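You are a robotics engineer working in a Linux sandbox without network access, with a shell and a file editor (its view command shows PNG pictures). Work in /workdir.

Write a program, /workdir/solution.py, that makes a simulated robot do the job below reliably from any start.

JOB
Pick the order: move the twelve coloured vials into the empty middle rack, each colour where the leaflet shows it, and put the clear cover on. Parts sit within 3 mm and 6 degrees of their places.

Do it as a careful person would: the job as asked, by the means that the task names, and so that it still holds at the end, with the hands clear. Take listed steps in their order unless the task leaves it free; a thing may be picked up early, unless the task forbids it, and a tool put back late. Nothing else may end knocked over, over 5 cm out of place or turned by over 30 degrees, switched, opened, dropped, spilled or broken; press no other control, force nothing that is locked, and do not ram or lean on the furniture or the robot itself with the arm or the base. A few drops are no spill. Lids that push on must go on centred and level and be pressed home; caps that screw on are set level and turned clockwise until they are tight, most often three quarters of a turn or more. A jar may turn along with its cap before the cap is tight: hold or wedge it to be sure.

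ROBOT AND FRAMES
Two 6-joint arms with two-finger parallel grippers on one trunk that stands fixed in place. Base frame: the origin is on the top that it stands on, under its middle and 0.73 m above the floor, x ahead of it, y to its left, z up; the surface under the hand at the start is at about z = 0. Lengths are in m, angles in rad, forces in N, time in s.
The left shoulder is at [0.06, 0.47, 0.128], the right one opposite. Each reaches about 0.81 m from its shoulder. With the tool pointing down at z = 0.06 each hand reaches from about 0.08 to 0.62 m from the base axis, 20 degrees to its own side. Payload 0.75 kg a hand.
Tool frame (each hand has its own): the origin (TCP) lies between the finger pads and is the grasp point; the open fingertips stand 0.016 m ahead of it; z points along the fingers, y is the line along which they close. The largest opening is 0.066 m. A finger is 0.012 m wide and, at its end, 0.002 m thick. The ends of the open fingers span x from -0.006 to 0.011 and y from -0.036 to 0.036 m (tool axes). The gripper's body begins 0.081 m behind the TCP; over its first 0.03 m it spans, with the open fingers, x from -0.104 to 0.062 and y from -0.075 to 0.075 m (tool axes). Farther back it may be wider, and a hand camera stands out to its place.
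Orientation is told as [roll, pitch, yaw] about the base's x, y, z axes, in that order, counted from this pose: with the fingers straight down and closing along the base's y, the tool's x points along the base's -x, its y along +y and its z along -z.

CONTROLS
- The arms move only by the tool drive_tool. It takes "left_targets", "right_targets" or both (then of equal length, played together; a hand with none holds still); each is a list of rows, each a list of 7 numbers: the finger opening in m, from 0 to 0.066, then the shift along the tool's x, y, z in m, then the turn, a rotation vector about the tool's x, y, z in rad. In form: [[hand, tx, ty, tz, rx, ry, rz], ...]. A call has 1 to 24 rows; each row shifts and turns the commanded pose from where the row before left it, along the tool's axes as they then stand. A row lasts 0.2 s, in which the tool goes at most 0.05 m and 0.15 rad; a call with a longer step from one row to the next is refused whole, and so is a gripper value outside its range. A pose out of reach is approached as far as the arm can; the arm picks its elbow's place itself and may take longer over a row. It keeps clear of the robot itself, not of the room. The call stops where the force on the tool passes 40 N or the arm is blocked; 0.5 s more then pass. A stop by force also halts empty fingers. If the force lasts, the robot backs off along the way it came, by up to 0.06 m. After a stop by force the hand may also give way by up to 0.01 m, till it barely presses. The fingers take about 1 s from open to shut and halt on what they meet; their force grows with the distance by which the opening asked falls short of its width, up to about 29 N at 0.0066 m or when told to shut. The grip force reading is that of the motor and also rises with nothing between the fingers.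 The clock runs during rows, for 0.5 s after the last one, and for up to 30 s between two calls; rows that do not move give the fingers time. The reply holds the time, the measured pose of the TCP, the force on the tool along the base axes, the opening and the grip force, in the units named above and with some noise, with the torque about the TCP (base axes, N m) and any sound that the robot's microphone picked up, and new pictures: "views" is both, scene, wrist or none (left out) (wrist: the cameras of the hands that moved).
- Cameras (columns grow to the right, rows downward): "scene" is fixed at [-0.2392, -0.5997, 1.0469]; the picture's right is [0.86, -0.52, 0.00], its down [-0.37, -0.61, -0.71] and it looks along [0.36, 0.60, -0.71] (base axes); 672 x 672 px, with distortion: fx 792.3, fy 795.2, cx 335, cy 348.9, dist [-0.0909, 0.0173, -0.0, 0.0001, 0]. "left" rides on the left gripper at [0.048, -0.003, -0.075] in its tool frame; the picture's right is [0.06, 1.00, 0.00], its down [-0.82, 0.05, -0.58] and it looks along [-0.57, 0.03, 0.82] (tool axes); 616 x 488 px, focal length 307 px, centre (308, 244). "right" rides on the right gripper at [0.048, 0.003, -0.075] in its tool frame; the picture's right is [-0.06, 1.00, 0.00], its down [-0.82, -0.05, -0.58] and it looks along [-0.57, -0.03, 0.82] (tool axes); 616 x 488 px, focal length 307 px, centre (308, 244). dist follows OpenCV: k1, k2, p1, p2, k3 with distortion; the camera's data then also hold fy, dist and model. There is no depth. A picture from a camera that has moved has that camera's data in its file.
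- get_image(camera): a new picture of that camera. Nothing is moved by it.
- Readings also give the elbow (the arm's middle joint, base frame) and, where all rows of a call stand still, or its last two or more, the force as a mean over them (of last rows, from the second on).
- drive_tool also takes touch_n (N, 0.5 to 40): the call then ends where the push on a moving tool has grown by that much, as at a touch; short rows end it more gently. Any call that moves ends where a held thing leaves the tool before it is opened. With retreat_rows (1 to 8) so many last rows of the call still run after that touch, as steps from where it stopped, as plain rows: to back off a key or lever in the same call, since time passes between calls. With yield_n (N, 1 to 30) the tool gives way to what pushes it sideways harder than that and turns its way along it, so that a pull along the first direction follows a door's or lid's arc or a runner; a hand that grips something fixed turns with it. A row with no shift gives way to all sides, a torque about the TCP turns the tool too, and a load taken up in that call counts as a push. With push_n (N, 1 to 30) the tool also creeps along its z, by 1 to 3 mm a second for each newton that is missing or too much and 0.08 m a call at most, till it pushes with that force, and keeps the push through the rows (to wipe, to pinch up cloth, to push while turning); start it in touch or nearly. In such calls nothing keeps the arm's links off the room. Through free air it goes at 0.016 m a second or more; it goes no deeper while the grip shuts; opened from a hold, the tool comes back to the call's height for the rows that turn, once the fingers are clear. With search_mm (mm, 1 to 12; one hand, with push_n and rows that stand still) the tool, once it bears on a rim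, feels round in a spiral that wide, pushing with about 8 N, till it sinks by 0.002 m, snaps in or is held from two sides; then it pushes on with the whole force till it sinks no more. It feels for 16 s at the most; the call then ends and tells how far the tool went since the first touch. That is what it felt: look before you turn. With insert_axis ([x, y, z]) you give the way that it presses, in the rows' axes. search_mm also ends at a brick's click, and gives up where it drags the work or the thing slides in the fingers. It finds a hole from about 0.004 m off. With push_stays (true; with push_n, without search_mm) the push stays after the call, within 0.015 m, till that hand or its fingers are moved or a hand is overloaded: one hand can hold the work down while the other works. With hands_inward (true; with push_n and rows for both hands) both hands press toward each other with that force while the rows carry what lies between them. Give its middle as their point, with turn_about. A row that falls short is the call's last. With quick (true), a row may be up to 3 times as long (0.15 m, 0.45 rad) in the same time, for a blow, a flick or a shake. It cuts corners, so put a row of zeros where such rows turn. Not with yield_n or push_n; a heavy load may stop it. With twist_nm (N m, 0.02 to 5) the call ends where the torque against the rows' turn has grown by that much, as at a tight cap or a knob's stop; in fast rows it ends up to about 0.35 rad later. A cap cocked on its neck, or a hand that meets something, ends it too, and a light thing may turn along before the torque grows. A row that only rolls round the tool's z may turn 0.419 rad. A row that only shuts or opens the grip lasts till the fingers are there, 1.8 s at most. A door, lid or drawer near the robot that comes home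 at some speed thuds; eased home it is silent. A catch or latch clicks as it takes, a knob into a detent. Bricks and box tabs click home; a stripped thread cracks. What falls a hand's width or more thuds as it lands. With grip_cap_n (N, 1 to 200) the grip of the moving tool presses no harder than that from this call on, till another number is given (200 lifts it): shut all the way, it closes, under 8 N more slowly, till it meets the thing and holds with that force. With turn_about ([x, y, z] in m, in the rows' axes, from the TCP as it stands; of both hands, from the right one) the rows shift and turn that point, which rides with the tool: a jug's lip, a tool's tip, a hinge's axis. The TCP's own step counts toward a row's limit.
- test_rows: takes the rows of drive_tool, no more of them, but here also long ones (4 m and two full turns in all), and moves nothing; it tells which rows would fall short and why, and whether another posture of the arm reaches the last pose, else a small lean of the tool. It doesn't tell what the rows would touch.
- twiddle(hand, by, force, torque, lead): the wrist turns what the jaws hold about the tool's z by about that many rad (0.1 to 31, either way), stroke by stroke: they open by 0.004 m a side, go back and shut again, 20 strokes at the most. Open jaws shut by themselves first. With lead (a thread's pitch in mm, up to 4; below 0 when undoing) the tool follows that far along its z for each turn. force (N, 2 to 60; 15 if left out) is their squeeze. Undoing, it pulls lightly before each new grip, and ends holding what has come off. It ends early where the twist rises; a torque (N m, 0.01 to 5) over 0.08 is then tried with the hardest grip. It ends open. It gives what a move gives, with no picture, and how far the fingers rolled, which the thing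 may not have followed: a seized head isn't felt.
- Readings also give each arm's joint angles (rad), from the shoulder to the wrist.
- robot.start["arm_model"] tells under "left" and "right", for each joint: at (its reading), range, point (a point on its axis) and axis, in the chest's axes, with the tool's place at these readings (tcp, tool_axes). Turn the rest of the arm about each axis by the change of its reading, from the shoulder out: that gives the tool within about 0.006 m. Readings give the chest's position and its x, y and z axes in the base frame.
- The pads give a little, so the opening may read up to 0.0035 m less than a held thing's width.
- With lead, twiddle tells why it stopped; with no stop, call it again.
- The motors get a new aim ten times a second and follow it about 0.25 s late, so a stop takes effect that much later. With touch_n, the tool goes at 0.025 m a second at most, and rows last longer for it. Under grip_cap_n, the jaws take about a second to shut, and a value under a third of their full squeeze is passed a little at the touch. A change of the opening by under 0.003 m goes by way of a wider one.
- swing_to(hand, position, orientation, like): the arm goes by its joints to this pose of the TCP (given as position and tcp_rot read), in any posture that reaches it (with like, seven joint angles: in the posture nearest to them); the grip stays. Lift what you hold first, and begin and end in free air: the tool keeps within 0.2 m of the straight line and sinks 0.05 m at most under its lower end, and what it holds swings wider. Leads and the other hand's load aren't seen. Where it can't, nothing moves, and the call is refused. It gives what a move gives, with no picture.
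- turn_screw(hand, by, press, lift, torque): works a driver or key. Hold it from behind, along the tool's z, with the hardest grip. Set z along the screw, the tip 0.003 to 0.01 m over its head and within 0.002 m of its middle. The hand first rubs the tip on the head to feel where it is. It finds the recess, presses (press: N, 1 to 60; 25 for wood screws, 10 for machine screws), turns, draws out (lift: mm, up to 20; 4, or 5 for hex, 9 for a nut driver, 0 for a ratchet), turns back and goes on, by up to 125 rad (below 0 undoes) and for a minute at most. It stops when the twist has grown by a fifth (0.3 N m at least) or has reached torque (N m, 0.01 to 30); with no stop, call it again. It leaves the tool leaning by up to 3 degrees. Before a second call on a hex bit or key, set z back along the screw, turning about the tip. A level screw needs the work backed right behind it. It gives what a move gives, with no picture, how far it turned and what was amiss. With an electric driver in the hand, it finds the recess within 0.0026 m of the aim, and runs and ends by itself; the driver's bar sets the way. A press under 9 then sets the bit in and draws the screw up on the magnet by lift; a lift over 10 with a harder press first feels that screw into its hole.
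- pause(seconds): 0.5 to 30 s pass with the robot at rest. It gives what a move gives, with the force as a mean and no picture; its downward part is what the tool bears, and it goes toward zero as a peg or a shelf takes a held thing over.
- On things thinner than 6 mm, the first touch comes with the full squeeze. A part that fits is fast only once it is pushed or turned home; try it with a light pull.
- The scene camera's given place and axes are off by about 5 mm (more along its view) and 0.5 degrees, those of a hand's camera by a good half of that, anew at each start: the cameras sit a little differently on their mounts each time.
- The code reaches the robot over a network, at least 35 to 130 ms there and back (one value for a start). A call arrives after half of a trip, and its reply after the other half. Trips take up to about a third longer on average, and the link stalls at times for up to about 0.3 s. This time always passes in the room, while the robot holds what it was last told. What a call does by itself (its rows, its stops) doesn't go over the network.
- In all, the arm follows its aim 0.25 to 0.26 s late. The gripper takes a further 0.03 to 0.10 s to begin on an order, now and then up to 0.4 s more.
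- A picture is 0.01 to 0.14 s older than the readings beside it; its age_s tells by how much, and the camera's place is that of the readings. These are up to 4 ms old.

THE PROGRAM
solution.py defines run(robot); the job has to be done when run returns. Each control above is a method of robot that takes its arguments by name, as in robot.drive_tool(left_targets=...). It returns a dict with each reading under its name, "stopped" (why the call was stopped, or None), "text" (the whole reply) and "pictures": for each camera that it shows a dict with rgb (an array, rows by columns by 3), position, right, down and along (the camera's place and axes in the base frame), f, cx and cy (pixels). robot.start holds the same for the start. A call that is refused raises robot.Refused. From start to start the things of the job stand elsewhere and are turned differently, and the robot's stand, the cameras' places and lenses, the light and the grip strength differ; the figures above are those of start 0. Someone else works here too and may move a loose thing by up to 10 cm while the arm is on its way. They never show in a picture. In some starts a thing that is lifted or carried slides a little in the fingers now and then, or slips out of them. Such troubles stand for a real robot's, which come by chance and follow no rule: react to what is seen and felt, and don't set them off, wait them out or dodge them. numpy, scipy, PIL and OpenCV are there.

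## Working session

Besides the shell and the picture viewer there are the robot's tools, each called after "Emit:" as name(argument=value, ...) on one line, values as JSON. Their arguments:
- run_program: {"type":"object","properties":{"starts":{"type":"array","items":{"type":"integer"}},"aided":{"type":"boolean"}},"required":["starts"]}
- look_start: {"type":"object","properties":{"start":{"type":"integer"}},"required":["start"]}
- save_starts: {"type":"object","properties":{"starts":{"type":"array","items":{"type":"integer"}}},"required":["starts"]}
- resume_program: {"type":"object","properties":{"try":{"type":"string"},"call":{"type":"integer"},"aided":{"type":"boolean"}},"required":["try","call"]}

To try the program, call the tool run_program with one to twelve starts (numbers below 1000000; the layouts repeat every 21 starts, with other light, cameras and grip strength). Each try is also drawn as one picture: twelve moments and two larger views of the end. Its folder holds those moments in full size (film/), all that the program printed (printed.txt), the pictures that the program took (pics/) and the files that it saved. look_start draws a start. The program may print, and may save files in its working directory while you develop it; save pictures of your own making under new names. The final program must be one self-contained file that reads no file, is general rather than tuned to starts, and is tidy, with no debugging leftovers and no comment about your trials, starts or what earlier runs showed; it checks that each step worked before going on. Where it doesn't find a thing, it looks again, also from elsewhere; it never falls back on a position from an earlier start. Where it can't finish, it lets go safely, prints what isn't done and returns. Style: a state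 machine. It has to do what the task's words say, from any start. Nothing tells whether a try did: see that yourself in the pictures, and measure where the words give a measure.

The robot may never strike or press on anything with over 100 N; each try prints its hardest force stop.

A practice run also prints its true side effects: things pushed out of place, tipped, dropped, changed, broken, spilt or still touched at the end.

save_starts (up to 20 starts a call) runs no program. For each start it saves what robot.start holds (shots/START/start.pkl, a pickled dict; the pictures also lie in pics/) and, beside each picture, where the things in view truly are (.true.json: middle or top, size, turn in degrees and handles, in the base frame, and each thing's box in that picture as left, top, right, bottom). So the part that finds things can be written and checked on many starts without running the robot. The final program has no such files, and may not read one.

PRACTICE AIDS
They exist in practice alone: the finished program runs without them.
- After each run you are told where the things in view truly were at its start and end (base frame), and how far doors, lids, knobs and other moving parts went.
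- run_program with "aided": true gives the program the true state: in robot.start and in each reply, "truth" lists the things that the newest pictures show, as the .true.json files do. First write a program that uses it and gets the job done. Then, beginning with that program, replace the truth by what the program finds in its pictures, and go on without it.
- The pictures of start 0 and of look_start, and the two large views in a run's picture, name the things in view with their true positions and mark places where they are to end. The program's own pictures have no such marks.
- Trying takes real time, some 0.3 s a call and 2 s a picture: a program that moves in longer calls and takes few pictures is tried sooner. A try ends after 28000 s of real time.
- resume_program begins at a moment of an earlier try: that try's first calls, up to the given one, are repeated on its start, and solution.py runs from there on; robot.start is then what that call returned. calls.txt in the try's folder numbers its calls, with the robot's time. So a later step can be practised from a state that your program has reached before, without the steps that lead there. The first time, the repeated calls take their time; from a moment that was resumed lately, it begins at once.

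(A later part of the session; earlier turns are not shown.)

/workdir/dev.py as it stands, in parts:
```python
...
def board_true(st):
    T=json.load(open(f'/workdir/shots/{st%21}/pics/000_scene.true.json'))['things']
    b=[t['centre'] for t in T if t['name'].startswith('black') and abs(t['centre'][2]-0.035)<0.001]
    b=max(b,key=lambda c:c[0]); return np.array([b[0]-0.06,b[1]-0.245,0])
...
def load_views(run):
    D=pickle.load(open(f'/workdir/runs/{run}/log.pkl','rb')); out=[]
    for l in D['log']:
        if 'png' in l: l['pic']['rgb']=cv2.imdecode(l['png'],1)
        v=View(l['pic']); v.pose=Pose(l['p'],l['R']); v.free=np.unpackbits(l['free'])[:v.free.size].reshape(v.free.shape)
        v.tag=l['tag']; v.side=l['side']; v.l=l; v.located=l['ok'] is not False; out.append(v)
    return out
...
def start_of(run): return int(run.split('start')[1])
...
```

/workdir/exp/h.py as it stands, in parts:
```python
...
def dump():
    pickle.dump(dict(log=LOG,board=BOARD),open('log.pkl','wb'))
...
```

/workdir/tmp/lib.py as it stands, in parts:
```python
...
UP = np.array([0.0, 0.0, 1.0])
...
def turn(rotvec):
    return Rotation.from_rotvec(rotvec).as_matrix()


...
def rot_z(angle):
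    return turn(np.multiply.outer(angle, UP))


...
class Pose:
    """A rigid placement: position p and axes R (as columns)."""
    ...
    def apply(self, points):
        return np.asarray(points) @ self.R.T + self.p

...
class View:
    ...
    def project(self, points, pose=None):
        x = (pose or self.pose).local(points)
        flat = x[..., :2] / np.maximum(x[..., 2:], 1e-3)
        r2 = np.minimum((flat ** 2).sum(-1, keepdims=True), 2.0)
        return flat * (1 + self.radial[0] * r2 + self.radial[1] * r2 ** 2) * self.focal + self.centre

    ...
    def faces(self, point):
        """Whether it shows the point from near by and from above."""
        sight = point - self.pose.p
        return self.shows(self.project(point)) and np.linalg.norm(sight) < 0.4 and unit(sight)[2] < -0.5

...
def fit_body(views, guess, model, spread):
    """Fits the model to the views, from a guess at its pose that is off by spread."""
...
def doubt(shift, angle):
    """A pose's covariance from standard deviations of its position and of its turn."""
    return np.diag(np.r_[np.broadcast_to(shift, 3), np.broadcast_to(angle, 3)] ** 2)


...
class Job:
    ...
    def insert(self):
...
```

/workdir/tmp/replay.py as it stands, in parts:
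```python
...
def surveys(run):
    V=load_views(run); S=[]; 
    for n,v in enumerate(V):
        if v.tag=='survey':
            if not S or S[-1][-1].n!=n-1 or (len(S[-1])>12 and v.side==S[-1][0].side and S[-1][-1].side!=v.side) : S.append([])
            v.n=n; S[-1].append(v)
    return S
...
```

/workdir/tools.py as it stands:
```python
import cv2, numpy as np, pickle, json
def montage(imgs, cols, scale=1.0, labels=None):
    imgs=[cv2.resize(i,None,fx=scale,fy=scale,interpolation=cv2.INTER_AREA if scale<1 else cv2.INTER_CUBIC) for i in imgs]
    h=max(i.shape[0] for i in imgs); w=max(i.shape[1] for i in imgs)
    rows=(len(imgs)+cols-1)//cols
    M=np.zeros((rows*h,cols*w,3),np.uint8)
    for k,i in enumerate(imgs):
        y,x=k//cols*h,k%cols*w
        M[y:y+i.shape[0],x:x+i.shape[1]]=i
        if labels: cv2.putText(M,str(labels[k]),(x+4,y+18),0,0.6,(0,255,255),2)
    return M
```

```bash
cd /workdir; cat src/g_leaflet.py; cat exp/dbg.py exp/fault.py; cat dev.py tmp/replay.py tmp/fv.py tmp/near.py tmp/show.py
```

```text
# ----------------------------------------------------------------------------------------------
# The leaflet and the towel. The leaflet's pose is that of its plan of the rack ("from above"),
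# with x up the page, y to the left and z out of the page.
# ----------------------------------------------------------------------------------------------
LEAFLET_SLOPE, PLAN_HEIGHT, PLAN_SCALE = np.radians(60.0), 0.061, 1.07
PLAN_HALF, PLAN_DOTS = RACK_HALF * PLAN_SCALE, np.c_[WELL_GRID * PLAN_SCALE, np.zeros(12)]
PAGE_CENTRE, PAGE_HALF = np.array([0.083, 0.127, -0.05]), (0.152, 0.212, 0.05)


def side_pieces(half, axis, sign, height, count, inset):
    """Pieces of one side of a level rectangle: both ends and a point outside."""
    cuts = np.linspace(-1, 1, count + 1) * (half[1 - axis] - inset)
    pieces = np.full((count, 3, 3), float(height))
    pieces[:, :, axis] = sign * (half[axis] + np.array([0, 0, 0.002]))
    pieces[:, :, 1 - axis] = np.stack([cuts[:-1], cuts[1:], cuts[:-1]], 1)
    return pieces


def rectangle_pieces(half, height, counts, inset=0.003):
    return np.concatenate([side_pieces(half, axis, sign, height, counts[axis], inset) for axis, sign in SIDES])


@dataclass
class Leaflet:
    pose: Pose

    def solid(self):
        return Solid(Pose(self.pose.apply(PAGE_CENTRE), self.pose.R), PAGE_HALF, margin=0.001)

    @staticmethod
    def edges(pose, eye):
        pieces = rectangle_pieces(PLAN_HALF, 0.0, (10, 7))
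        return pieces, np.zeros(len(pieces), int)

    @staticmethod
    def strengths(colours, kind):
        sharp = rise(log_colour(colours[..., 0]))
        return sharp / 0.5 * ramp(np.roll(blueness(colours), 3, axis=1), 0.1, 0.3), rise(colours[..., 0])

    def read(self, views):
        """The colour for each well of the middle rack, or None where the views leave a doubt."""
        dots = self.pose.apply(PLAN_DOTS[:, None] + np.c_[0.002 * circle(6), np.zeros(6)])
        around = self.pose.apply(PLAN_DOTS[:, None] + np.c_[0.012 * circle(8), np.zeros(8)])
        votes, count = np.zeros((12, 4)), np.zeros(12)
        for view in views:
            uv = view.project(dots)
            shown = view.shows(uv).all(1) & (self.pose.local(view.pose.p)[2] > 0.4 * np.linalg.norm(view.pose.p - self.pose.p))
            shown &= (blueness(sample(view.rgb, view.project(around))) > 0.2).mean(1) > 0.6
            shades = cap_shades(sample(view.rgb, uv).mean(1))[:, :4]
            shades[:, BLACK] *= 1 - shades[:, :3].max(1)
            votes, count = votes + shades * shown[:, None], count + shown
        ranked = np.sort(votes, 1)
        self.debug = votes / count[:, None]
        return votes.argmax(1) if (ranked[:, -1] > 1.5 * ranked[:, -2] + 0.2 * count + 0.3).all() else None


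def find_leaflet(views):
    between = np.c_[WELL_GRID[WELL_GRID[:, 1] > -0.04] - (0, 0.015), np.zeros(9)] * PLAN_SCALE
    inside, outside = (rectangle_pieces(PLAN_HALF + out, 0.0, (4, 3), -0.002 + out)[:, :2].mean(1) for out in (-0.005, 0.005))
    pattern = np.concatenate([between, inside, PLAN_DOTS, outside])
    is_blue = np.arange(len(pattern)) < len(between) + len(inside)
    places = grid(np.arange(0.17, 0.32, 0.004), np.arange(-0.3, 0.15, 0.004), PLAN_HEIGHT).reshape(-1, 3)
    masks, best = [ramp(blueness(cv2.blur(view.rgb, (3, 3))), 0.2, 0.4) for view in views], (0.45, None)
    for yaw in np.radians([-12, -6, 0, 6, 12]):
        axes = rot_z(yaw) @ rot_y(-LEAFLET_SLOPE)
        points, blue, count = places[:, None] + pattern @ axes.T, 0, 0.3
        for view, mask in zip(views, masks):
            uv = view.project(points)
            shown = view.shows(uv)
            blue, count = blue + sample(mask, uv) * shown, count + shown
        score = (blue / count)[:, is_blue].mean(1) - (blue / count)[:, ~is_blue].mean(1)
        if score.max() > best[0]:
            best = (score.max(), Pose(places[score.argmax()], axes))
    if best[1] is None:
        return None
    fit = fit_body(views, best[1], Leaflet, doubt([0.004, 0.003, 0.003], [0.01, 0.03, 0.04]))
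    return Leaflet(fit.pose) if fit.share > 0.4 else None


class Towel:
    """A heap wherever the views show yellow that is much larger than a cap; it serves as a solid."""
    corner, cell, top, margin = np.array([-0.4, -0.8]), 0.004, 0.055, 0.002

    def __init__(self, views):
        points = grid(*(np.arange(low, -low, self.cell) for low in self.corner), 0.015)
        yellow, count = np.zeros((2, *points.shape[:2]))
        for view in views:
            mask = cv2.morphologyEx(cap_shades(view.rgb)[..., YELLOW], cv2.MORPH_CLOSE, np.ones((9, 9)))
            uv = view.project(points)
            shown = view.shows(uv) & (unit(view.pose.p - points)[..., 2] > 0.4)
            yellow, count = yellow + (sample(mask, uv) > 0.6) * shown, count + shown
        filled = cv2.morphologyEx((yellow > 0.6 * count).astype(np.uint8), cv2.MORPH_OPEN, np.ones((7, 7)))
        filled = cv2.morphologyEx(filled, cv2.MORPH_CLOSE, np.ones((9, 9)))
        outside, inside = (cv2.distanceTransform(part, cv2.DIST_L2, 5) for part in (1 - filled, filled))
        self.beside = self.cell * (np.minimum(outside, 100) - inside)

    def distance(self, points):
        beside = sample(self.beside, (points[..., 1::-1] - self.corner[::-1]) / self.cell) if points.size else 0.0
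        return np.maximum(np.maximum(beside, points[..., 2] - self.top), 0.7 * (points[..., 2] - 0.018 + beside))
import resource, pickle, json, time, traceback, os
np.set_printoptions(precision=1,suppress=True,linewidth=220)
ST=int(os.getcwd().split('start')[-1]); OUT=open('out.txt','w'); LOG=[]; G={'state':'','calls':0,'t0':time.time()}
def say(*a): print(*a,file=OUT,flush=True)
def board_true(st):
    T=json.load(open(f'/workdir/shots/{st%21}/pics/000_scene.true.json'))['things']
    b=[t['centre'] for t in T if t['name'].startswith('black') and abs(t['centre'][2]-0.035)<0.001]
    b=max(b,key=lambda c:c[0]); return np.array([b[0]-0.06,b[1]-0.245,0])
BOARD=board_true(ST)
def things(r):
    t=r.get('truth') or []
    return t['things'] if isinstance(t,dict) else t
class Spy:
    def __init__(s,r): s.r=r; s.start=r.start; s.Refused=r.Refused
    def __getattr__(s,n):
        def f(**k):
            G['calls']+=1; rep=getattr(s.r,n)(**k); G['last']=rep
            if rep.get('pictures'): G['pics']=rep['pictures']; G['truth']=things(rep)
            if rep.get('stopped') or 'sound' in rep.get('text','').lower() or 'out of reach' in rep.get('text',''): say('   TEXT',rep['text'][:700].replace('\n',' | '))
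            return rep
        return f
_pic=Arm.picture
def picture(A):
    v=_pic(A); v.arm=A; pic={k:x for k,x in G['pics'][A.side].items() if k!='rgb'}
    v.l=dict(tag=G['state'],side=A.side,pic=pic,png=cv2.imencode('.png',v.rgb)[1],width=A.width,truth=G.get('truth',[]),q=A.q,call=G['calls'],view=v,arm=A,tool=(A.tool.p,A.tool.R),mount=(A.mount.p,A.mount.R)); v.n=len(LOG); LOG.append(v.l); G['view']=v
    return v
Arm.picture=picture
_loc=Arm.locate
def locate(A,v,vials):
    ok=_loc(A,v,vials); v.l['mount']=(A.mount.p,A.mount.R); t=v.pose@A.mount.inverse(); v.l['tool']=(t.p,t.R)
    if not ok or (G['state']!='survey' and np.abs(v.innovation[:3]).max()>0.0015): say('   pic',v.n,A.side,'loc',ok,getattr(v,'innovation',np.zeros(6))*1000,(float(v.debug[4].mean().round(2)),len(v.debug[4])) if hasattr(v,'debug') else '')
    return ok
Arm.locate=locate
_creep=Arm.creep
def creep(A,target,point=FINGERTIP,**k):
    tr=[]; mv=A.move
    def move(*a,**kk):
        mv(*a,**kk); m=(A.tool.apply(point)-target.apply(point))*1000; u=unit((A.tool.p-A.frames()[0].p)*[1,1,0])
        tr.append([m@u,np.cross(u,m)[2],m[2],G['last'][A.side+'_wrist_force'][2]])
    A.move=move
    try: r=_creep(A,target,point,**k); return r
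    finally:
        del A.move
        if tr: tr=np.array(tr); say('   creep r',tr[:,0],'t',tr[:,1],'z',tr[:,2].round(0),'F',tr[:,3].round(0))
Arm.creep=creep
_fit=fit_body
def fit_body(views,g,th,spread):
    F=_fit(views,g,th,spread); r=F.share
    if G['state']!='survey' and views:
        c=F.pose.apply(UP*(-0.017 if isinstance(th,Vial) else 0.0295)); T=[t for t in views[-1].l['truth'] if ('vial' in t['name'])==isinstance(th,Vial)]
        t=min(T,key=lambda t:np.linalg.norm(np.array(t['centre'])-BOARD-c),default=None); A=views[-1].arm
        views[-1].l.setdefault('fits',[]).append((getattr(th,'colour',-1),(g.p,g.R),(F.pose.p,F.pose.R),spread,r))
        G['fits']=G.get('fits',[])+[(r,F.pose,' '.join(map(str,['   fit pic',views[-1].n,round(r,2),'step',g.step_to(F.pose)*1000,'tilt',np.degrees(np.arccos(min(1,F.pose.R[2,2]))).round(1),*(('err(tool)',A.tool.R.T@(c-np.array(t['centre'])+BOARD)*1000,'true tilt',t['tilt']) if t else ())])))]
        if not G.get('inhand'): say(G['fits'][-1][2])
    return F
_follow=Arm.follow
def follow(A,path,look=False,take_up=True,stay_high=False):
    _follow(A,path,look,take_up,stay_high)
    if stay_high and G['state']!='survey': say('   arrive',(A.tool.p-A.links(path[-1:])[0][0])*1000,'z',round(A.tool.apply(FINGERTIP)[2]*1000))
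Arm.follow=follow
_lal=Job.look_at_load
def lal(J):
    G['inhand']=True; G['fits']=[]
    try: r=_lal(J)
    finally: G['inhand']=False
    f=min(G['fits'],key=lambda f:np.linalg.norm(f[1].step_to(J.thing.pose))); say(f[2].replace('fit','held'),[round(float(x[0]),2) for x in G['fits']] if len(G['fits'])>1 else ''); return r
Job.look_at_load=lal
_cv=cap_votes
def cap_votes(views,points,colour):
    r=_cv(views,points,colour)
    if np.ndim(points)==1: say('   votes',COLOURS[colour],round(float(r[0]),2),len(views))
    return r
def wrap(name):
    f=getattr(Job,name)
    def g(J):
        for l in LOG:
            if 'view' in l: v=l.pop('view'); l.pop('arm'); l.update(free=np.packbits(v.free),p=v.pose.p,R=v.pose.R,ok=v.located)
        G['state']=name; say(name.upper(),'call',G['calls'],'t',G.get('last',{}).get('time'),'real',round(time.time()-G['t0']))
        try: r=f(J)
        except Exception as e: say('  TROUBLE',repr(e)); raise
        if name=='survey':
            say('   ',[(COLOURS[v.colour][0],(v.pose.p*1000).round().astype(int).tolist(),round(float(v.score),2)) for v in J.vials],J.cover and J.cover.pose.p*1000)
            if STOP_AFTER_SURVEY: return State.DONE
        if name in('choose','carry','choose_cover') and J.move is not None and J.move.arm and r.name in('TAKE','INSERT','SET_DOWN'):
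            m=J.move; say('   ->',r.name,m.arm.side,getattr(J.thing,'colour',None),J.thing.pose.p*1000,'well',J.planner and J.planner.well,'val',round(m.value,1),'beta',np.degrees(np.arctan2(-m.hold.R[0,2],-m.hold.R[2,2])).round(),'hold',m.hold.p*1000,'tool',m.tool.p*1000,'q',m.arm.joints_for(m.tool.p,m.tool.R))
        return r
    setattr(Job,name,g)
for s in State:
    if s is not State.DONE: wrap(s.name.lower())
STOP_AFTER_SURVEY=False
def run(robot):
    J=None
    try: J=Job(Spy(robot)); J.run()
    except Exception: say(traceback.format_exc()); print(traceback.format_exc()[-600:])
    finally:
        say('END call',G['calls'],'real',round(time.time()-G['t0']),'troubles',J.troubles,'rss',resource.getrusage(0).ru_maxrss//1024,'cpu',round(time.process_time()))
        for l in [l for l in LOG if 'view' in l]: v=l.pop('view'); l.pop('arm'); l.update(free=np.packbits(v.free),p=v.pose.p,R=v.pose.R,ok=v.located)
        pickle.dump(dict(log=LOG,board=BOARD,arms=[(a.base.p,a.base.R,a.calibration) for a in J.arms]),open('log.pkl','wb'))
# test only: lets go of the load at random moments, as a slip would
FR=np.random.default_rng(ST); G.update(drops=0,cdrops=0,crows=0,cat=int(FR.integers(2,40))%28+4)
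RATE=0.006; MAXD=2; MAXC=3; MOST_TROUBLES=11
class Faulty(Spy):
    def drive_tool(s,**k):
        J=G.get('job'); key=[x for x in k if x.endswith('_targets')][0]; rows=k[key]; at=None
        if J and J.hold is not None and J.holds() and rows[0][0]==0:
            if J.thing is J.cover:
                if G['cdrops']<MAXC and G['crows']+len(rows)>G['cat']: at=G['cat']-G['crows']; G.update(cdrops=G['cdrops']+1,crows=0,cat=int(FR.integers(4,32)))
                else: G['crows']+=len(rows)
            elif G['drops']<MAXD and len(rows)>1:
                hit=np.flatnonzero(FR.random(len(rows))<RATE)
                if len(hit): at=int(hit[0]); G['drops']+=1
        if at is None: return Spy.__getattr__(s,'drive_tool')(**k)
        at=min(at,20); more=(rows[at:at+2]+[[0.0]*7]*2)[:2]
        k[key]=rows[:at]+[[0.02]+r[1:] for r in more]+[[0.0]*7]; k['views']='none'
        rep=dict(Spy.__getattr__(s,'drive_tool')(**k)); rep['stopped']='TEST: the held thing left the tool'
        say('   DROP at row',at,'of',len(rows),'width',rep[J.arm.side+'_opening'])
        return rep
_init=Job.__init__
def init(J,robot): _init(J,Faulty(robot.r)); G['job']=J
Job.__init__=init
import glob,pickle,json,sys,time
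import os
def load(*extra):
    src=''.join(open(f).read() for f in sorted(glob.glob(os.environ.get("SRC","/workdir/src")+"/*.py")))
    open('/workdir/tmp/lib.py','w').write(src)
    sys.path.insert(0,'/workdir/tmp')
load()
from lib import *
from tools import montage
np.set_printoptions(precision=2,suppress=True,linewidth=200)
def board_true(st):
    T=json.load(open(f'/workdir/shots/{st%21}/pics/000_scene.true.json'))['things']
    b=[t['centre'] for t in T if t['name'].startswith('black') and abs(t['centre'][2]-0.035)<0.001]
    b=max(b,key=lambda c:c[0]); return np.array([b[0]-0.06,b[1]-0.245,0])
def draw_loc(v,s=1):
    im=cv2.resize(v.rgb[...,::-1],None,fx=s,fy=s,interpolation=cv2.INTER_CUBIC).copy()
    if hasattr(v,'debug'):
        m,k,o,w,a=v.debug
        for uv,ok,ww in zip(v.project(m),a,w):
            cv2.circle(im,tuple(np.rint((uv+.5)*s-.5).astype(int).tolist()),2,(0,255,0) if ok else (0,0,255) if ww>.2 else (255,0,255),-1)
    return im
def load_views(run):
    D=pickle.load(open(f'/workdir/runs/{run}/log.pkl','rb')); out=[]
    for l in D['log']:
        if 'png' in l: l['pic']['rgb']=cv2.imdecode(l['png'],1)
        v=View(l['pic']); v.pose=Pose(l['p'],l['R']); v.free=np.unpackbits(l['free'])[:v.free.size].reshape(v.free.shape)
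        v.tag=l['tag']; v.side=l['side']; v.l=l; v.located=l['ok'] is not False; out.append(v)
    return out
def truth(st):
    out=[]
    for s in (st%21,st%21+21):
      for c in ('scene','left','right'):
        try: T=json.load(open(f'/workdir/shots/{s}/pics/000_{c}.true.json'))['things']
        except FileNotFoundError: continue
        for t in T:
            p=np.array(t['centre'])-board_true(st)
            if not any(o['name']==t['name'] and np.linalg.norm(o['p']-p)<0.004 for o in out): out.append(dict(t,p=p))
    if st%21==19: out.append(dict(name='yellow capped vial',p=np.array([0.487,-0.116,0.024])-board_true(19),tilt=0,yaw=0))
    return out
RUNS=[r[14:] for r in sorted(glob.glob('/workdir/runs/010*'),key=lambda r:int(r.split('start')[1]))]+['009_start4']
def start_of(run): return int(run.split('start')[1])
NEW=[r[14:] for r in sorted(glob.glob('/workdir/runs/011*'),key=lambda r:int(r.split('start')[1]))]
class Rb: pass
def arms_of(run):
    st=start_of(run); r=Rb(); r.start=pickle.load(open(f'/workdir/shots/{st%21}/start.pkl','rb')); r.Refused=KeyError
    J=Job(r)
    for a in J.arms: a.start_from(Pose(-board_true(st),np.eye(3)))
    return J
import sys; sys.path.insert(0,'/workdir')
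from dev import *
ORDER=np.array([0,1,2,0,2,3,0,1,1,2,3,3])
def surveys(run):
    V=load_views(run); S=[]; 
    for n,v in enumerate(V):
        if v.tag=='survey':
            if not S or S[-1][-1].n!=n-1 or (len(S[-1])>12 and v.side==S[-1][0].side and S[-1][-1].side!=v.side) : S.append([])
            v.n=n; S[-1].append(v)
    return S
def job_of(run,k):
    S=surveys(run); J=arms_of(run); D=pickle.load(open(f'/workdir/runs/{run}/log.pkl','rb'))
    for a,(p,R,c) in zip(J.arms,D['arms']): a.start_from(Pose(p,R)); a.calibration=c
    J.order=ORDER; J.leaflet=find_leaflet(S[0])
    for views in (S[0],S[k]):
        J.towel,J.cover=[Towel(views)],find_cover(views,[])
        found=find_vials(views,fixtures(J.arm.base)+[J.leaflet.solid()]+J.towel,[])
        J.vials=[v for c in range(4) for v in [v for v in found if v.colour==c][:3]]
        J.stocked-={v.well for v in J.vials}|{w for w in J.stocked if looks_empty(views,w)}
    return J,len(S)
if __name__=='__main__':
  for a in sys.argv[1:]:
    run,k=a.split(':'); J,n=job_of(run,int(k)); print(run,n,'stocked',len(J.stocked),sorted(set(range(12,48))-J.stocked))
    pickle.dump(J,open(f'tmp/job_{run}.pkl','wb'))
    for v in J.vials:
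        if not J.placed(v):
            J.thing=v; w=[w for w in J.open_wells() if ORDER[w]==v.colour][0]; t=time.time(); m=Planner(J.arms,w,J.solids()).take_move(v)
            print('  ',COLOURS[v.colour],v.pose.p*1000,v.axis,round(v.score,2),'well',w,'value',m.value,round(time.time()-t,1))
import sys; sys.path.insert(0,'/workdir')
from dev import *
from multiprocessing import Pool
def one(run):
    cv2.setNumThreads(1)
    V=[v for v in load_views(run) if v.tag=='survey'][:22]; t0=time.time(); out=[]
    lf=find_leaflet(V); tw=[Towel(V)]; cov=find_cover(V,[])
    found=find_vials(V,fixtures(Pose(-board_true(start_of(run)),np.eye(3)))+[lf.solid()]+tw,[])
    pickle.dump((lf,tw,cov,found),open(f'/workdir/tmp/world_{run}.pkl','wb'))
    TT=truth(start_of(run)); T=[t for t in TT if 'vial' in t['name'] and 'white' not in t['name']]; tc=[t for t in TT if 'cover' in t['name']][0]
    used=set(); good=[]
    out.append(f"{run} n={len(found)} {time.time()-t0:.0f}s loc {sum(v.located for v in V)} cover {None if cov is None else ((cov.pose.apply(UP*0.0295)-tc['p'])*1000,np.array(cov.debug))}")
    for t in T:
        c=[(np.linalg.norm(v.solid().pose.p-t['p']),i) for i,v in enumerate(found) if COLOURS[v.colour] in t['name']]
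        d,i=min(c,default=(1,0))
        if d>0.012: out.append(f"  MISS {t['name']} {t['p']*1000} {t['tilt']} {round(d*1000)}"); continue
        used.add(i); v=found[i]; tilt=np.degrees(np.arccos(v.axis[2])); good.append(v.scores)
        if d>0.002 or abs(tilt-t['tilt'])>4 or v.score<1.4: out.append(f"  weak {t['name']} {t['p']*1000} {(v.solid().pose.p-t['p'])*1000} {t['tilt']} {round(tilt)} {v.scores}")
    for i,v in enumerate(found):
        if i not in used: out.append(f"  FALSE {COLOURS[v.colour]} {v.pose.p*1000} {v.axis} {v.scores}")
    return out,good
if __name__=='__main__':
  G=[]
  for out,good in Pool(2).imap(one,eval(sys.argv[1])): print('\n'.join(out)); G+=good
  print(np.percentile(G,[0,5,50],axis=0))
import sys; sys.path.insert(0,'/workdir')
from dev import *
# run:x,y,z(base mm):first picture -> crops of the nearest views
ims=[]
for a in sys.argv[1:]:
    run,p,first=a.split(':'); V=load_views(run); p=np.array(p.split(','),float)/1000-board_true(start_of(run))
    c=[(np.linalg.norm(v.pose.p-p)+0.15*(1+unit(p-v.pose.p)[2]),n) for n,v in enumerate(V) if n>=int(first) and v.located and v.shows(v.project(p),50) and all(v.shows(v.project(p+d)) for d in np.c_[0.03*circle(8),np.zeros(8)])]
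    n=min(c)[1]; v=V[n]; u=v.project(p); s=307/np.linalg.norm(v.pose.p-p)*float(os.environ.get("W",0.08))
    M=np.array([[2*s/400,0,u[0]-s],[0,2*s/400,u[1]-s]]); im=cv2.warpAffine(v.rgb[...,::-1],M,(400,400),flags=cv2.WARP_INVERSE_MAP|cv2.INTER_CUBIC)
    cv2.putText(im,f'{run}:{n}',(5,15),0,0.5,(0,255,255),1); ims.append(im)
while len(ims)%4 and len(ims)>4: ims.append(ims[0]*0)
cv2.imwrite('tmp/show.png',np.vstack([np.hstack(ims[i:i+4]) for i in range(0,len(ims),4)]))
import sys; sys.path.insert(0,'/workdir')
from dev import *
def draw_fit(v,im,s,k=-1):
    for col,g,p,sp,r in v.l.get('fits',[])[:] if k is None else v.l.get('fits',[])[k:k+1 or None]:
        pose=Pose(*p); th=Vial(col,pose) if col>=0 else Cover(pose)
        pcs,kind=th.edges(pose,v.pose.p)
        for a,b in zip(v.project(pose.apply(pcs[:,0])),v.project(pose.apply(pcs[:,1]))):
            cv2.line(im,tuple(np.rint((a+.5)*s-.5).astype(int).tolist()),tuple(np.rint((b+.5)*s-.5).astype(int).tolist()),(255,0,255),1)
if __name__=='__main__':
    ims=[]; cache={}
    for a in sys.argv[1:]:
        run,n,*k=a.split(':')
        if run not in cache: cache={run:load_views(run)}
        v=cache[run][int(n)]; im=v.rgb[...,::-1].copy()
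        if k: draw_fit(v,im,1,None if k[0]=='a' else int(k[0]))
        cv2.putText(im,a,(5,15),0,0.5,(0,255,255),1); ims.append(im)
    while len(ims)%2: ims.append(np.zeros_like(ims[0]))
    cv2.imwrite('/workdir/tmp/show.png',np.vstack([np.hstack(ims[i:i+2]) for i in range(0,len(ims),2)]))
```

```bash
cd /workdir; ls runs | tail -30; for s in 243 245 251 254 258; do echo == $s; grep -n -E "DROP|TROUBLE|^SURVEY|^PUT_COVER|^CHOOSE_COVER" runs/020_start$s/out.txt | tail -22 | cut -c1-150; done
```

```text
016_start114
016_start115
016_start116
016_start117
016_start120
016_start121
017_start210
017_start220
017_start221
017_start227
017_start228
017_start229
018_start231
018_start234
018_start235
018_start236
018_start238
018_start8
019_start243
019_start245
019_start247
019_start251
019_start253
019_start254
020_start243
020_start245
020_start251
020_start254
020_start258
020_start262
== 243
356:  TROUBLE Trouble('TEST: the held thing left the tool')
358:SURVEY call 578 t 837.1 real 1143
360:CHOOSE_COVER call 601 t 893.6 real 1216
361:  TROUBLE Trouble('the cover is not in sight')
363:SURVEY call 601 t 893.6 real 1216
373:CHOOSE_COVER call 635 t 987.9 real 1321
374:  TROUBLE Trouble('the cover is not in sight')
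376:SURVEY call 635 t 987.9 real 1321
385:CHOOSE_COVER call 669 t 1086.9 real 1468
386:  TROUBLE Trouble('the cover is not in sight')
388:SURVEY call 669 t 1086.9 real 1468
395:CHOOSE_COVER call 704 t 1183.1 real 1625
396:  TROUBLE Trouble('the cover is not in sight')
398:SURVEY call 704 t 1183.1 real 1625
405:CHOOSE_COVER call 738 t 1277.1 real 1756
406:  TROUBLE Trouble('the cover is not in sight')
408:SURVEY call 738 t 1277.1 real 1756
417:CHOOSE_COVER call 772 t 1372.8 real 1889
418:  TROUBLE Trouble('the cover is not in sight')
420:SURVEY call 772 t 1372.8 real 1889
429:CHOOSE_COVER call 807 t 1473.6 real 2067
430:  TROUBLE Trouble('the cover is not in sight')
== 245
459:  TROUBLE Trouble('TEST: the held thing left the tool')
461:SURVEY call 748 t 1196.5 real 1556
463:CHOOSE_COVER call 771 t 1257.9 real 1645
464:  TROUBLE Trouble('the cover is not in sight')
466:SURVEY call 771 t 1257.9 real 1645
476:CHOOSE_COVER call 805 t 1358.3 real 1774
477:  TROUBLE Trouble('the cover is not in sight')
479:SURVEY call 805 t 1358.3 real 1774
488:CHOOSE_COVER call 839 t 1457.4 real 1908
489:  TROUBLE Trouble('the cover is not in sight')
491:SURVEY call 839 t 1457.4 real 1908
501:CHOOSE_COVER call 874 t 1564.1 real 2107
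502:  TROUBLE Trouble('the cover is not in sight')
504:SURVEY call 874 t 1564.1 real 2107
512:CHOOSE_COVER call 909 t 1669.9 real 2297
513:  TROUBLE Trouble('the cover is not in sight')
515:SURVEY call 909 t 1669.9 real 2297
523:CHOOSE_COVER call 944 t 1772.8 real 2483
524:  TROUBLE Trouble('the cover is not in sight')
526:SURVEY call 944 t 1772.8 real 2483
535:CHOOSE_COVER call 979 t 1877.0 real 2660
536:  TROUBLE Trouble('the cover is not in sight')
== 251
440:  TROUBLE Trouble('TEST: the held thing left the tool')
442:SURVEY call 715 t 1166.1 real 1587
444:CHOOSE_COVER call 738 t 1230.6 real 1684
445:  TROUBLE Trouble('the cover is not in sight')
447:SURVEY call 738 t 1230.6 real 1684
454:CHOOSE_COVER call 773 t 1336.7 real 1823
455:  TROUBLE Trouble('the cover is not in sight')
457:SURVEY call 773 t 1336.7 real 1823
467:CHOOSE_COVER call 808 t 1444.2 real 1979
468:  TROUBLE Trouble('the cover is not in sight')
470:SURVEY call 808 t 1444.2 real 1979
478:CHOOSE_COVER call 843 t 1551.1 real 2212
479:  TROUBLE Trouble('the cover is not in sight')
481:SURVEY call 843 t 1551.1 real 2212
490:CHOOSE_COVER call 877 t 1655.2 real 2394
491:  TROUBLE Trouble('the cover is not in sight')
493:SURVEY call 877 t 1655.2 real 2394
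501:CHOOSE_COVER call 912 t 1762.5 real 2595
507:  TROUBLE Trouble('the thing to take is not where it was')
509:SURVEY call 915 t 1779.6 real 2621
517:CHOOSE_COVER call 950 t 1879.6 real 2796
524:  TROUBLE Trouble('the thing to take is not where it was')
== 254
374:  TROUBLE Trouble('the cover is not in sight')
376:SURVEY call 627 t 936.1 real 1292
378:CHOOSE_COVER call 650 t 998.8 real 1368
379:  TROUBLE Trouble('the cover is not in sight')
381:SURVEY call 650 t 998.8 real 1368
391:CHOOSE_COVER call 685 t 1094.8 real 1534
392:  TROUBLE Trouble('the cover is not in sight')
394:SURVEY call 685 t 1094.8 real 1534
403:CHOOSE_COVER call 719 t 1191.2 real 1684
404:  TROUBLE Trouble('the cover is not in sight')
406:SURVEY call 719 t 1191.2 real 1684
414:CHOOSE_COVER call 753 t 1287.5 real 1811
415:  TROUBLE Trouble('the cover is not in sight')
417:SURVEY call 753 t 1287.5 real 1811
423:CHOOSE_COVER call 786 t 1378.7 real 1945
424:  TROUBLE Trouble('the cover is not in sight')
426:SURVEY call 786 t 1378.7 real 1945
433:CHOOSE_COVER call 820 t 1476.8 real 2144
434:  TROUBLE Trouble('the cover is not in sight')
436:SURVEY call 820 t 1476.8 real 2144
444:CHOOSE_COVER call 854 t 1572.9 real 2333
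445:  TROUBLE Trouble('the cover is not in sight')
== 258
291:  TROUBLE Trouble('the cover is not in sight')
293:SURVEY call 537 t 792.4 real 1095
300:CHOOSE_COVER call 571 t 887.7 real 1208
301:  TROUBLE Trouble('the cover is not in sight')
303:SURVEY call 571 t 887.7 real 1208
312:CHOOSE_COVER call 604 t 986.9 real 1317
313:  TROUBLE Trouble('the cover is not in sight')
315:SURVEY call 604 t 986.9 real 1317
323:CHOOSE_COVER call 638 t 1085.7 real 1460
324:  TROUBLE Trouble('the cover is not in sight')
326:SURVEY call 638 t 1085.7 real 1460
335:CHOOSE_COVER call 673 t 1187.7 real 1625
336:  TROUBLE Trouble('the cover is not in sight')
338:SURVEY call 673 t 1187.7 real 1625
348:CHOOSE_COVER call 707 t 1288.5 real 1759
349:  TROUBLE Trouble('the cover is not in sight')
351:SURVEY call 707 t 1288.5 real 1759
358:CHOOSE_COVER call 741 t 1386.5 real 1896
359:  TROUBLE Trouble('the cover is not in sight')
361:SURVEY call 741 t 1386.5 real 1896
367:CHOOSE_COVER call 774 t 1480.6 real 2070
368:  TROUBLE Trouble('the cover is not in sight')
```

```bash
cd /workdir; cat > tmp/cv_cases.py <<'E'
import sys; sys.path.insert(0,'/workdir'); sys.path.insert(0,'/workdir/tmp')
from dev import *
from replay import surveys
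# saves the first surveys after each cover drop, with the truth
for run in sys.argv[1:]:
    S=surveys(run); B=board_true(start_of(run))
    for k,V in enumerate(S):
        T=[t for v in V for t in v.l['truth'] if 'cover' in t['name']]
        if not T: print(run,k,V[0].n,len(V),'no truth'); continue
        t=T[-1]; print(run,k,V[0].n,len(V),(np.array(t['centre'])-B)*1000,{a:b for a,b in t.items() if a not in('centre','name','box')})
E
OMP_NUM_THREADS=1 timeout 500 python3 tmp/cv_cases.py 020_start243 020_start245 020_start251 020_start254 020_start258
```

```text
020_start243 0 0 22 [-128. -214.   38.] {'size': [0.128, 0.086, 0.059], 'yaw': 117.0, 'tilt': 0, 'foot_top_z': [0.008, 0.067]}
020_start243 1 85 33 [-128. -214.   38.] {'size': [0.128, 0.086, 0.059], 'yaw': 117.0, 'tilt': 0, 'foot_top_z': [0.008, 0.067]}
020_start243 2 118 11 [-128. -214.   38.] {'size': [0.128, 0.086, 0.059], 'yaw': 117.0, 'tilt': 0, 'foot_top_z': [0.008, 0.067]}
020_start243 3 154 22 [ -83. -172.   38.] {'size': [0.128, 0.086, 0.059], 'yaw': 110.0, 'tilt': 0, 'foot_top_z': [0.008, 0.067]}
020_start243 4 179 38 [-40. -59.  58.] {'size': [0.128, 0.086, 0.059], 'yaw': 103.0, 'tilt': 38, 'foot_top_z': [0.008, 0.107]}
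020_start243 5 217 64 [-40. -59.  58.] {'size': [0.128, 0.086, 0.059], 'yaw': 103.0, 'tilt': 38, 'foot_top_z': [0.008, 0.107]}
020_start243 6 281 64 [-40. -59.  58.] {'size': [0.128, 0.086, 0.059], 'yaw': 103.0, 'tilt': 38, 'foot_top_z': [0.008, 0.107]}
020_start243 7 345 48 [-40. -59.  58.] {'size': [0.128, 0.086, 0.059], 'yaw': 103.0, 'tilt': 38, 'foot_top_z': [0.008, 0.107]}
020_start245 0 0 22 [-164. -175.   35.] {'size': [0.128, 0.086, 0.059], 'yaw': -63.0, 'tilt': 5, 'foot_top_z': [0.0, 0.07]}
020_start245 1 26 22 [-164. -175.   35.] {'size': [0.128, 0.086, 0.059], 'yaw': -63.0, 'tilt': 5, 'foot_top_z': [0.0, 0.07]}
020_start245 2 62 32 [-164. -175.   35.] {'size': [0.128, 0.086, 0.059], 'yaw': -63.0, 'tilt': 5, 'foot_top_z': [0.0, 0.07]}
020_start245 3 196 22 [-103.  -84.   38.] {'size': [0.128, 0.086, 0.059], 'yaw': -75.0, 'tilt': 0, 'foot_top_z': [0.008, 0.067]}
020_start245 4 221 38 [-10. -36.  58.] {'size': [0.128, 0.086, 0.059], 'yaw': -90.0, 'tilt': 17, 'foot_top_z': [0.008, 0.107]}
020_start245 5 259 64 [-10. -36.  58.] {'size': [0.128, 0.086, 0.059], 'yaw': -90.0, 'tilt': 17, 'foot_top_z': [0.008, 0.107]}
020_start245 6 323 64 [-10. -36.  58.] {'size': [0.128, 0.086, 0.059], 'yaw': -90.0, 'tilt': 17, 'foot_top_z': [0.008, 0.107]}
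020_start245 7 387 48 [-10. -36.  58.] {'size': [0.128, 0.086, 0.059], 'yaw': -90.0, 'tilt': 17, 'foot_top_z': [0.008, 0.107]}
020_start251 0 0 22 [-113. -258.   38.] {'size': [0.128, 0.086, 0.059], 'yaw': -155.0, 'tilt': 0, 'foot_top_z': [0.008, 0.067]}
020_start251 1 61 22 [-113. -258.   38.] {'size': [0.128, 0.086, 0.059], 'yaw': -155.0, 'tilt': 0, 'foot_top_z': [0.008, 0.067]}
020_start251 2 86 22 [-113. -258.   38.] {'size': [0.128, 0.086, 0.059], 'yaw': -155.0, 'tilt': 0, 'foot_top_z': [0.008, 0.067]}
020_start251 3 177 22 [-103. -208.   38.] {'size': [0.128, 0.086, 0.059], 'yaw': -148.0, 'tilt': 0, 'foot_top_z': [0.008, 0.067]}
020_start251 4 201 38 [-43. -87.  52.] {'size': [0.128, 0.086, 0.059], 'yaw': -104.0, 'tilt': 11, 'foot_top_z': [0.008, 0.096]}
020_start251 5 239 64 [-43. -87.  52.] {'size': [0.128, 0.086, 0.059], 'yaw': -104.0, 'tilt': 11, 'foot_top_z': [0.008, 0.096]}
020_start251 6 303 64 [-43. -87.  52.] {'size': [0.128, 0.086, 0.059], 'yaw': -104.0, 'tilt': 11, 'foot_top_z': [0.008, 0.096]}
020_start251 7 367 16 [-43. -87.  52.] {'size': [0.128, 0.086, 0.059], 'yaw': -104.0, 'tilt': 11, 'foot_top_z': [0.008, 0.096]}
020_start251 8 384 32 [-43. -87.  52.] {'size': [0.128, 0.086, 0.059], 'yaw': -104.0, 'tilt': 11, 'foot_top_z': [0.008, 0.096]}
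020_start254 0 0 22 [ -95. -185.   38.] {'size': [0.128, 0.086, 0.059], 'yaw': 100.0, 'tilt': 0, 'foot_top_z': [0.008, 0.067]}
020_start254 1 29 22 [ -95. -185.   38.] {'size': [0.128, 0.086, 0.059], 'yaw': 100.0, 'tilt': 0, 'foot_top_z': [0.008, 0.067]}
020_start254 2 66 22 [ -95. -185.   38.] {'size': [0.128, 0.086, 0.059], 'yaw': 100.0, 'tilt': 0, 'foot_top_z': [0.008, 0.067]}
020_start254 3 162 33 [-29. -32.  64.] {'size': [0.128, 0.086, 0.059], 'yaw': 98.0, 'tilt': 34, 'foot_top_z': [0.01, 0.117]}
020_start254 4 195 59 [-29. -32.  64.] {'size': [0.128, 0.086, 0.059], 'yaw': 98.0, 'tilt': 34, 'foot_top_z': [0.01, 0.117]}
020_start254 5 254 63 [-29. -32.  64.] {'size': [0.128, 0.086, 0.059], 'yaw': 98.0, 'tilt': 34, 'foot_top_z': [0.01, 0.117]}
020_start254 6 317 64 [-29. -32.  64.] {'size': [0.128, 0.086, 0.059], 'yaw': 98.0, 'tilt': 34, 'foot_top_z': [0.01, 0.117]}
020_start254 7 381 16 [-29. -32.  64.] {'size': [0.128, 0.086, 0.059], 'yaw': 98.0, 'tilt': 34, 'foot_top_z': [0.01, 0.117]}
020_start258 0 0 22 [ -79. -174.   38.] {'size': [0.128, 0.086, 0.059], 'yaw': -6.0, 'tilt': 0, 'foot_top_z': [0.008, 0.067]}
020_start258 1 95 33 [-12. -41.  61.] {'size': [0.128, 0.086, 0.059], 'yaw': 50.0, 'tilt': 24, 'foot_top_z': [0.008, 0.114]}
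020_start258 2 128 59 [-12. -41.  61.] {'size': [0.128, 0.086, 0.059], 'yaw': 50.0, 'tilt': 24, 'foot_top_z': [0.008, 0.114]}
020_start258 3 187 64 [-12. -41.  61.] {'size': [0.128, 0.086, 0.059], 'yaw': 50.0, 'tilt': 24, 'foot_top_z': [0.008, 0.114]}
020_start258 4 251 64 [-12. -41.  61.] {'size': [0.128, 0.086, 0.059], 'yaw': 50.0, 'tilt': 24, 'foot_top_z': [0.008, 0.114]}
020_start258 5 315 64 [-12. -41.  61.] {'size': [0.128, 0.086, 0.059], 'yaw': 50.0, 'tilt': 24, 'foot_top_z': [0.008, 0.114]}
020_start258 6 379 16 [-12. -41.  61.] {'size': [0.128, 0.086, 0.059], 'yaw': 50.0, 'tilt': 24, 'foot_top_z': [0.008, 0.114]}
```

```bash
cd /workdir; cat > tmp/crops.py <<'E'
import sys; sys.path.insert(0,'/workdir')
from dev import *
# run first last x,y,z(board mm): crops around the point of all views showing it
run,a,b,p=sys.argv[1:5]; V=load_views(run)[int(a):int(b)]; p=np.array(p.split(','),float)/1000; ims=[]
for n,v in enumerate(V):
    if not v.faces(p): continue
    u=v.project(p); s=307/np.linalg.norm(v.pose.p-p)*0.1
    M=np.array([[2*s/330,0,u[0]-s],[0,2*s/330,u[1]-s]]); im=cv2.warpAffine(v.rgb[...,::-1],M,(330,330),flags=cv2.WARP_INVERSE_MAP|cv2.INTER_CUBIC)
    cv2.putText(im,f'{n+int(a)} d{np.linalg.norm(v.pose.p-p):.2f}',(5,15),0,0.5,(0,255,255),1); ims.append(im)
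ims=ims[:12]
while len(ims)%4: ims.append(ims[0]*0)
cv2.imwrite('tmp/show.png',np.vstack([np.hstack(ims[i:i+4]) for i in range(0,len(ims),4)]))
E
python3 tmp/crops.py 020_start258 95 117 " -12,-41,75"
```

```text
(no output)
```

View /workdir/tmp/show.png

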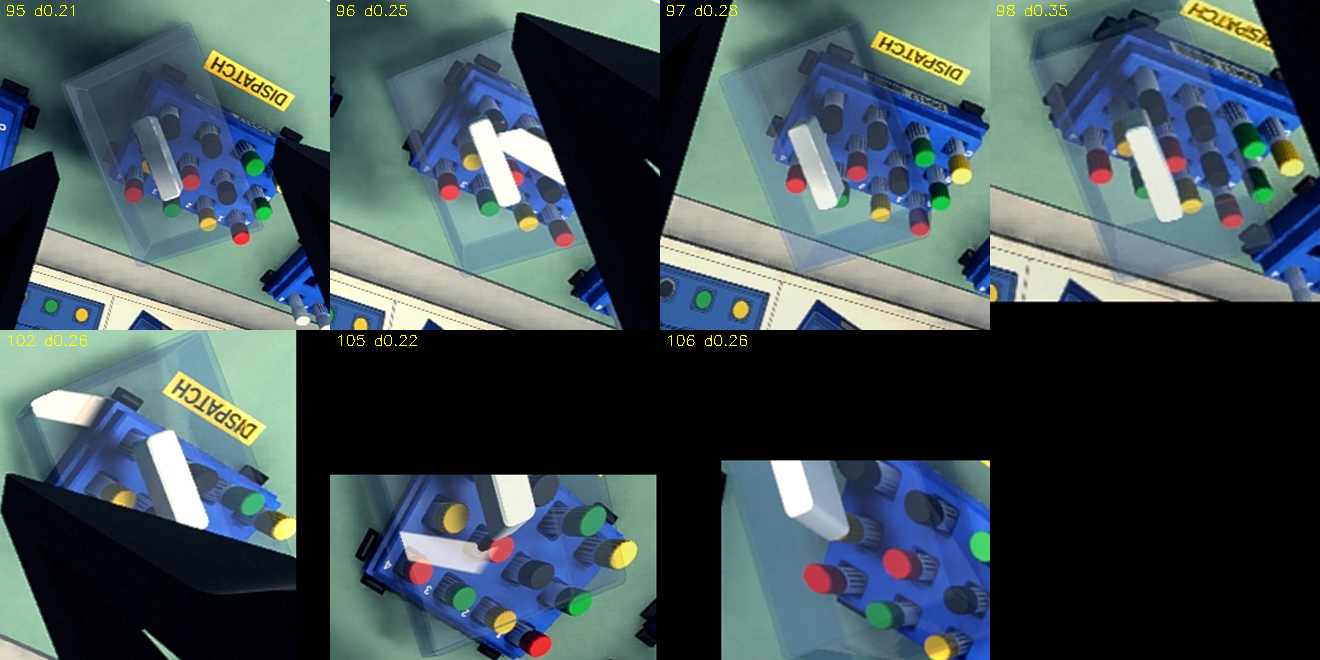

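```bash
cd /workdir; cat > tmp/cv_set.py <<'E'
import sys; sys.path.insert(0,'/workdir'); sys.path.insert(0,'/workdir/tmp')
from dev import *
# splits the surveys after the last cover drop, keeps the views near the cover, and fits the true pose
CASES={'020_start243':179,'020_start245':221,'020_start251':201,'020_start254':162,'020_start258':95}
out={}
for run,first in CASES.items():
    V=load_views(run); B=board_true(start_of(run))
    t=[t for v in V[first:first+22] for t in v.l['truth'] if 'cover' in t['name']][-1]; c=np.array(t['centre'])-B
    held=[v for v in V[:first] if v.l.get('fits')][-1]; hint=Pose(*held.l['fits'][0][2]); tool=V[first-1].l['tool']
    near=[(n,v) for n,v in enumerate(V) if n>=first and v.tag=='survey' and np.linalg.norm(v.pose.p-c)<0.37 and v.faces(c)]
    S=[v for n,v in near[:16]]; best=(0,None)
    for d in np.radians(np.arange(0,360,20)):
        R=turn(np.radians(t['tilt'])*np.array([np.cos(d),np.sin(d),0]))
        R=min((R@rot_z(a) for a in np.radians(np.arange(0,360,1))),key=lambda R:abs((np.degrees(np.arctan2(R[1,1],R[0,1]))-t['yaw']+180)%360-180))
        F=fit_body(S,Pose(c-R[:,2]*0.0295,R),Cover,doubt(0.002,0.1))
        if F.found>best[0]: best=(F.found,F)
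    F=fit_body(S,best[1].pose,Cover,doubt(0.001,0.02))
    print(run,'share',round(F.share,2),'centre err',(F.pose.apply(UP*0.0295)-c)*1000,'tilt',np.degrees(np.arccos(F.pose.R[2,2])).round(1),t['tilt'],'z',F.pose.R[:,2],'hint',hint.p*1000,np.degrees(np.arctan2(hint.R[1,1],hint.R[0,1])).round(),'yaw',t['yaw'],len(near))
    print('   single',[round(float(fit_body([v],F.pose,Cover,doubt(0.001,0.02)).share),2) for v in S])
    keep=[(n,v) for n,v in enumerate(V) if first<=n<first+130 and v.tag=='survey']
    for n,v in keep: v.n=n; v.l=None
    pickle.dump((F.pose,hint,[v for n,v in keep]),open(f'tmp/tilt_{run}.pkl','wb'))
E
OMP_NUM_THREADS=1 timeout 550 python3 tmp/cv_set.py; sed -n 500,526p runs/020_start251/out.txt | cut -c1-260
```

```text
020_start243 share 0.58 centre err [ 0.19 -0.2  -0.19] tilt 37.8 38 z [-0.6  -0.14  0.79] hint [ -82.51 -171.42   75.38] 109.0 yaw 103.0 37
   single [0.78, 0.48, 0.47, 0.54, 0.55, 0.68, 0.7, 0.45, 0.37, 0.52, 0.7, 0.44, 0.39, 0.76, 0.55, 0.65]
020_start245 share 0.63 centre err [ 0.55  0.27 -0.52] tilt 16.8 17 z [-0.23 -0.18  0.96] hint [-103.08  -84.72   80.39] 105.0 yaw -90.0 33
   single [0.43, 0.68, 0.57, 0.62, 0.77, 0.66, 0.63, 0.52, 0.7, 0.69, 0.53, 0.43, 0.71, 0.58, 0.67, 0.73]
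020_start251 share 0.62 centre err [-0.26 -0.22 -0.22] tilt 11.5 11 z [-0.13 -0.15  0.98] hint [-103.25 -207.42   79.  ] -148.0 yaw -104.0 33
   single [0.6, 0.54, 0.6, 0.7, 0.55, 0.58, 0.74, 0.69, 0.52, 0.57, 0.48, 0.76, 0.66, 0.59, 0.7, 0.5]
020_start254 share 0.68 centre err [ 0.31 -0.13 -0.38] tilt 33.6 34 z [-0.54 -0.14  0.83] hint [ -96.73 -186.54   80.1 ] -79.0 yaw 98.0 37
   single [0.74, 0.7, 0.61, 0.77, 0.65, 0.66, 0.51, 0.72, 0.51, 0.64, 0.76, 0.63, 0.64, 0.74, 0.71, 0.5]
020_start258 share 0.69 centre err [-0.15 -0.61  0.19] tilt 24.0 24 z [-0.26 -0.32  0.91] hint [ -74.95 -176.74   78.64] 174.0 yaw 50.0 66
   single [0.58, 0.77, 0.77, 0.67, 0.6, 0.58, 0.59, 0.43, 0.7, 0.66, 0.65, 0.63, 0.63, 0.75, 0.65, 0.79]
    [('r', [27, -45, 52], 1.72), ('r', [27, 45, 52], 1.65), ('r', [0, -14, 52], 1.87), ('y', [27, 15, 52], 1.78), ('y', [-27, 45, 52], 1.96), ('y', [0, -45, 52], 1.68), ('g', [27, -15, 52], 1.94), ('g', [0, 46, 52], 1.88), ('g', [-27, 16, 52], 1.91), ('b', [0,
CHOOSE_COVER call 912 t 1762.5 real 2595
   -> TAKE left None [-40.5 -85.8  21.8] well 11 val -0.3 beta -0.0 hold [ 3.3  0.  60.5] tool [-47.9 -93.8  81.4] q [-1.2  0.8  1.   0.1  1.4  0.5]
TAKE call 912 t 1762.5 real 2595
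   arrive [-3.1 -1.9  1.6] z 206
   arrive [ 2.9 -3.9  0.2] z 96
   fit pic 383 0.36 step [-0.6  0.3  0.2  0.  -0.   8.4] tilt 7.7 err(tool) [-1.2 -1.1  0.6] true tilt 11
  TROUBLE Trouble('the thing to take is not where it was')
RECOVER call 914 t 1778.2 real 2618
SURVEY call 915 t 1779.6 real 2621
   pic 396 left loc False [0. 0. 0. 0. 0. 0.] 
   pic 397 left loc False [0. 0. 0. 0. 0. 0.] 
   pic 398 left loc False [0. 0. 0. 0. 0. 0.] 
   pic 399 left loc False [0. 0. 0. 0. 0. 0.] 
   pic 414 right loc False [0. 0. 0. 0. 0. 0.] 
   pic 415 right loc False [0. 0. 0. 0. 0. 0.] 
    [('r', [27, -45, 52], 1.72), ('r', [27, 45, 52], 1.65), ('r', [0, -14, 52], 1.87), ('y', [27, 15, 52], 1.78), ('y', [-27, 45, 52], 1.96), ('y', [0, -45, 52], 1.68), ('g', [27, -15, 52], 1.94), ('g', [0, 46, 52], 1.88), ('g', [-27, 16, 52], 1.91), ('b', [0,
CHOOSE_COVER call 950 t 1879.6 real 2796
   -> TAKE left None [-39.6 -83.   23.1] well 11 val -0.7 beta -0.0 hold [ 3.3  0.  60.5] tool [-46.7 -88.9  83. ] q [-1.3  0.8  0.9  0.1  1.5 -2.6]
TAKE call 950 t 1879.6 real 2796
   arrive [-3.  -2.  -3.5] z 200
   arrive [-2.1  0.9  7.4] z 104
   fit pic 416 0.42 step [-0.   2.3  0.2  0.7 -0.2 -1. ] tilt 11.5 err(tool) [-1.7  0.9 -0. ] true tilt 11
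   fit pic 417 0.38 step [-0.1  0.1  0.   0.2 -0.3  0.1] tilt 11.5 err(tool) [-1.8  1.  -0. ] true tilt 11
  TROUBLE Trouble('the thing to take is not where it was')
FINISH call 954 t 1904.5 real 2827
   arrive [-2.1 -1.8  1.3] z 205
```

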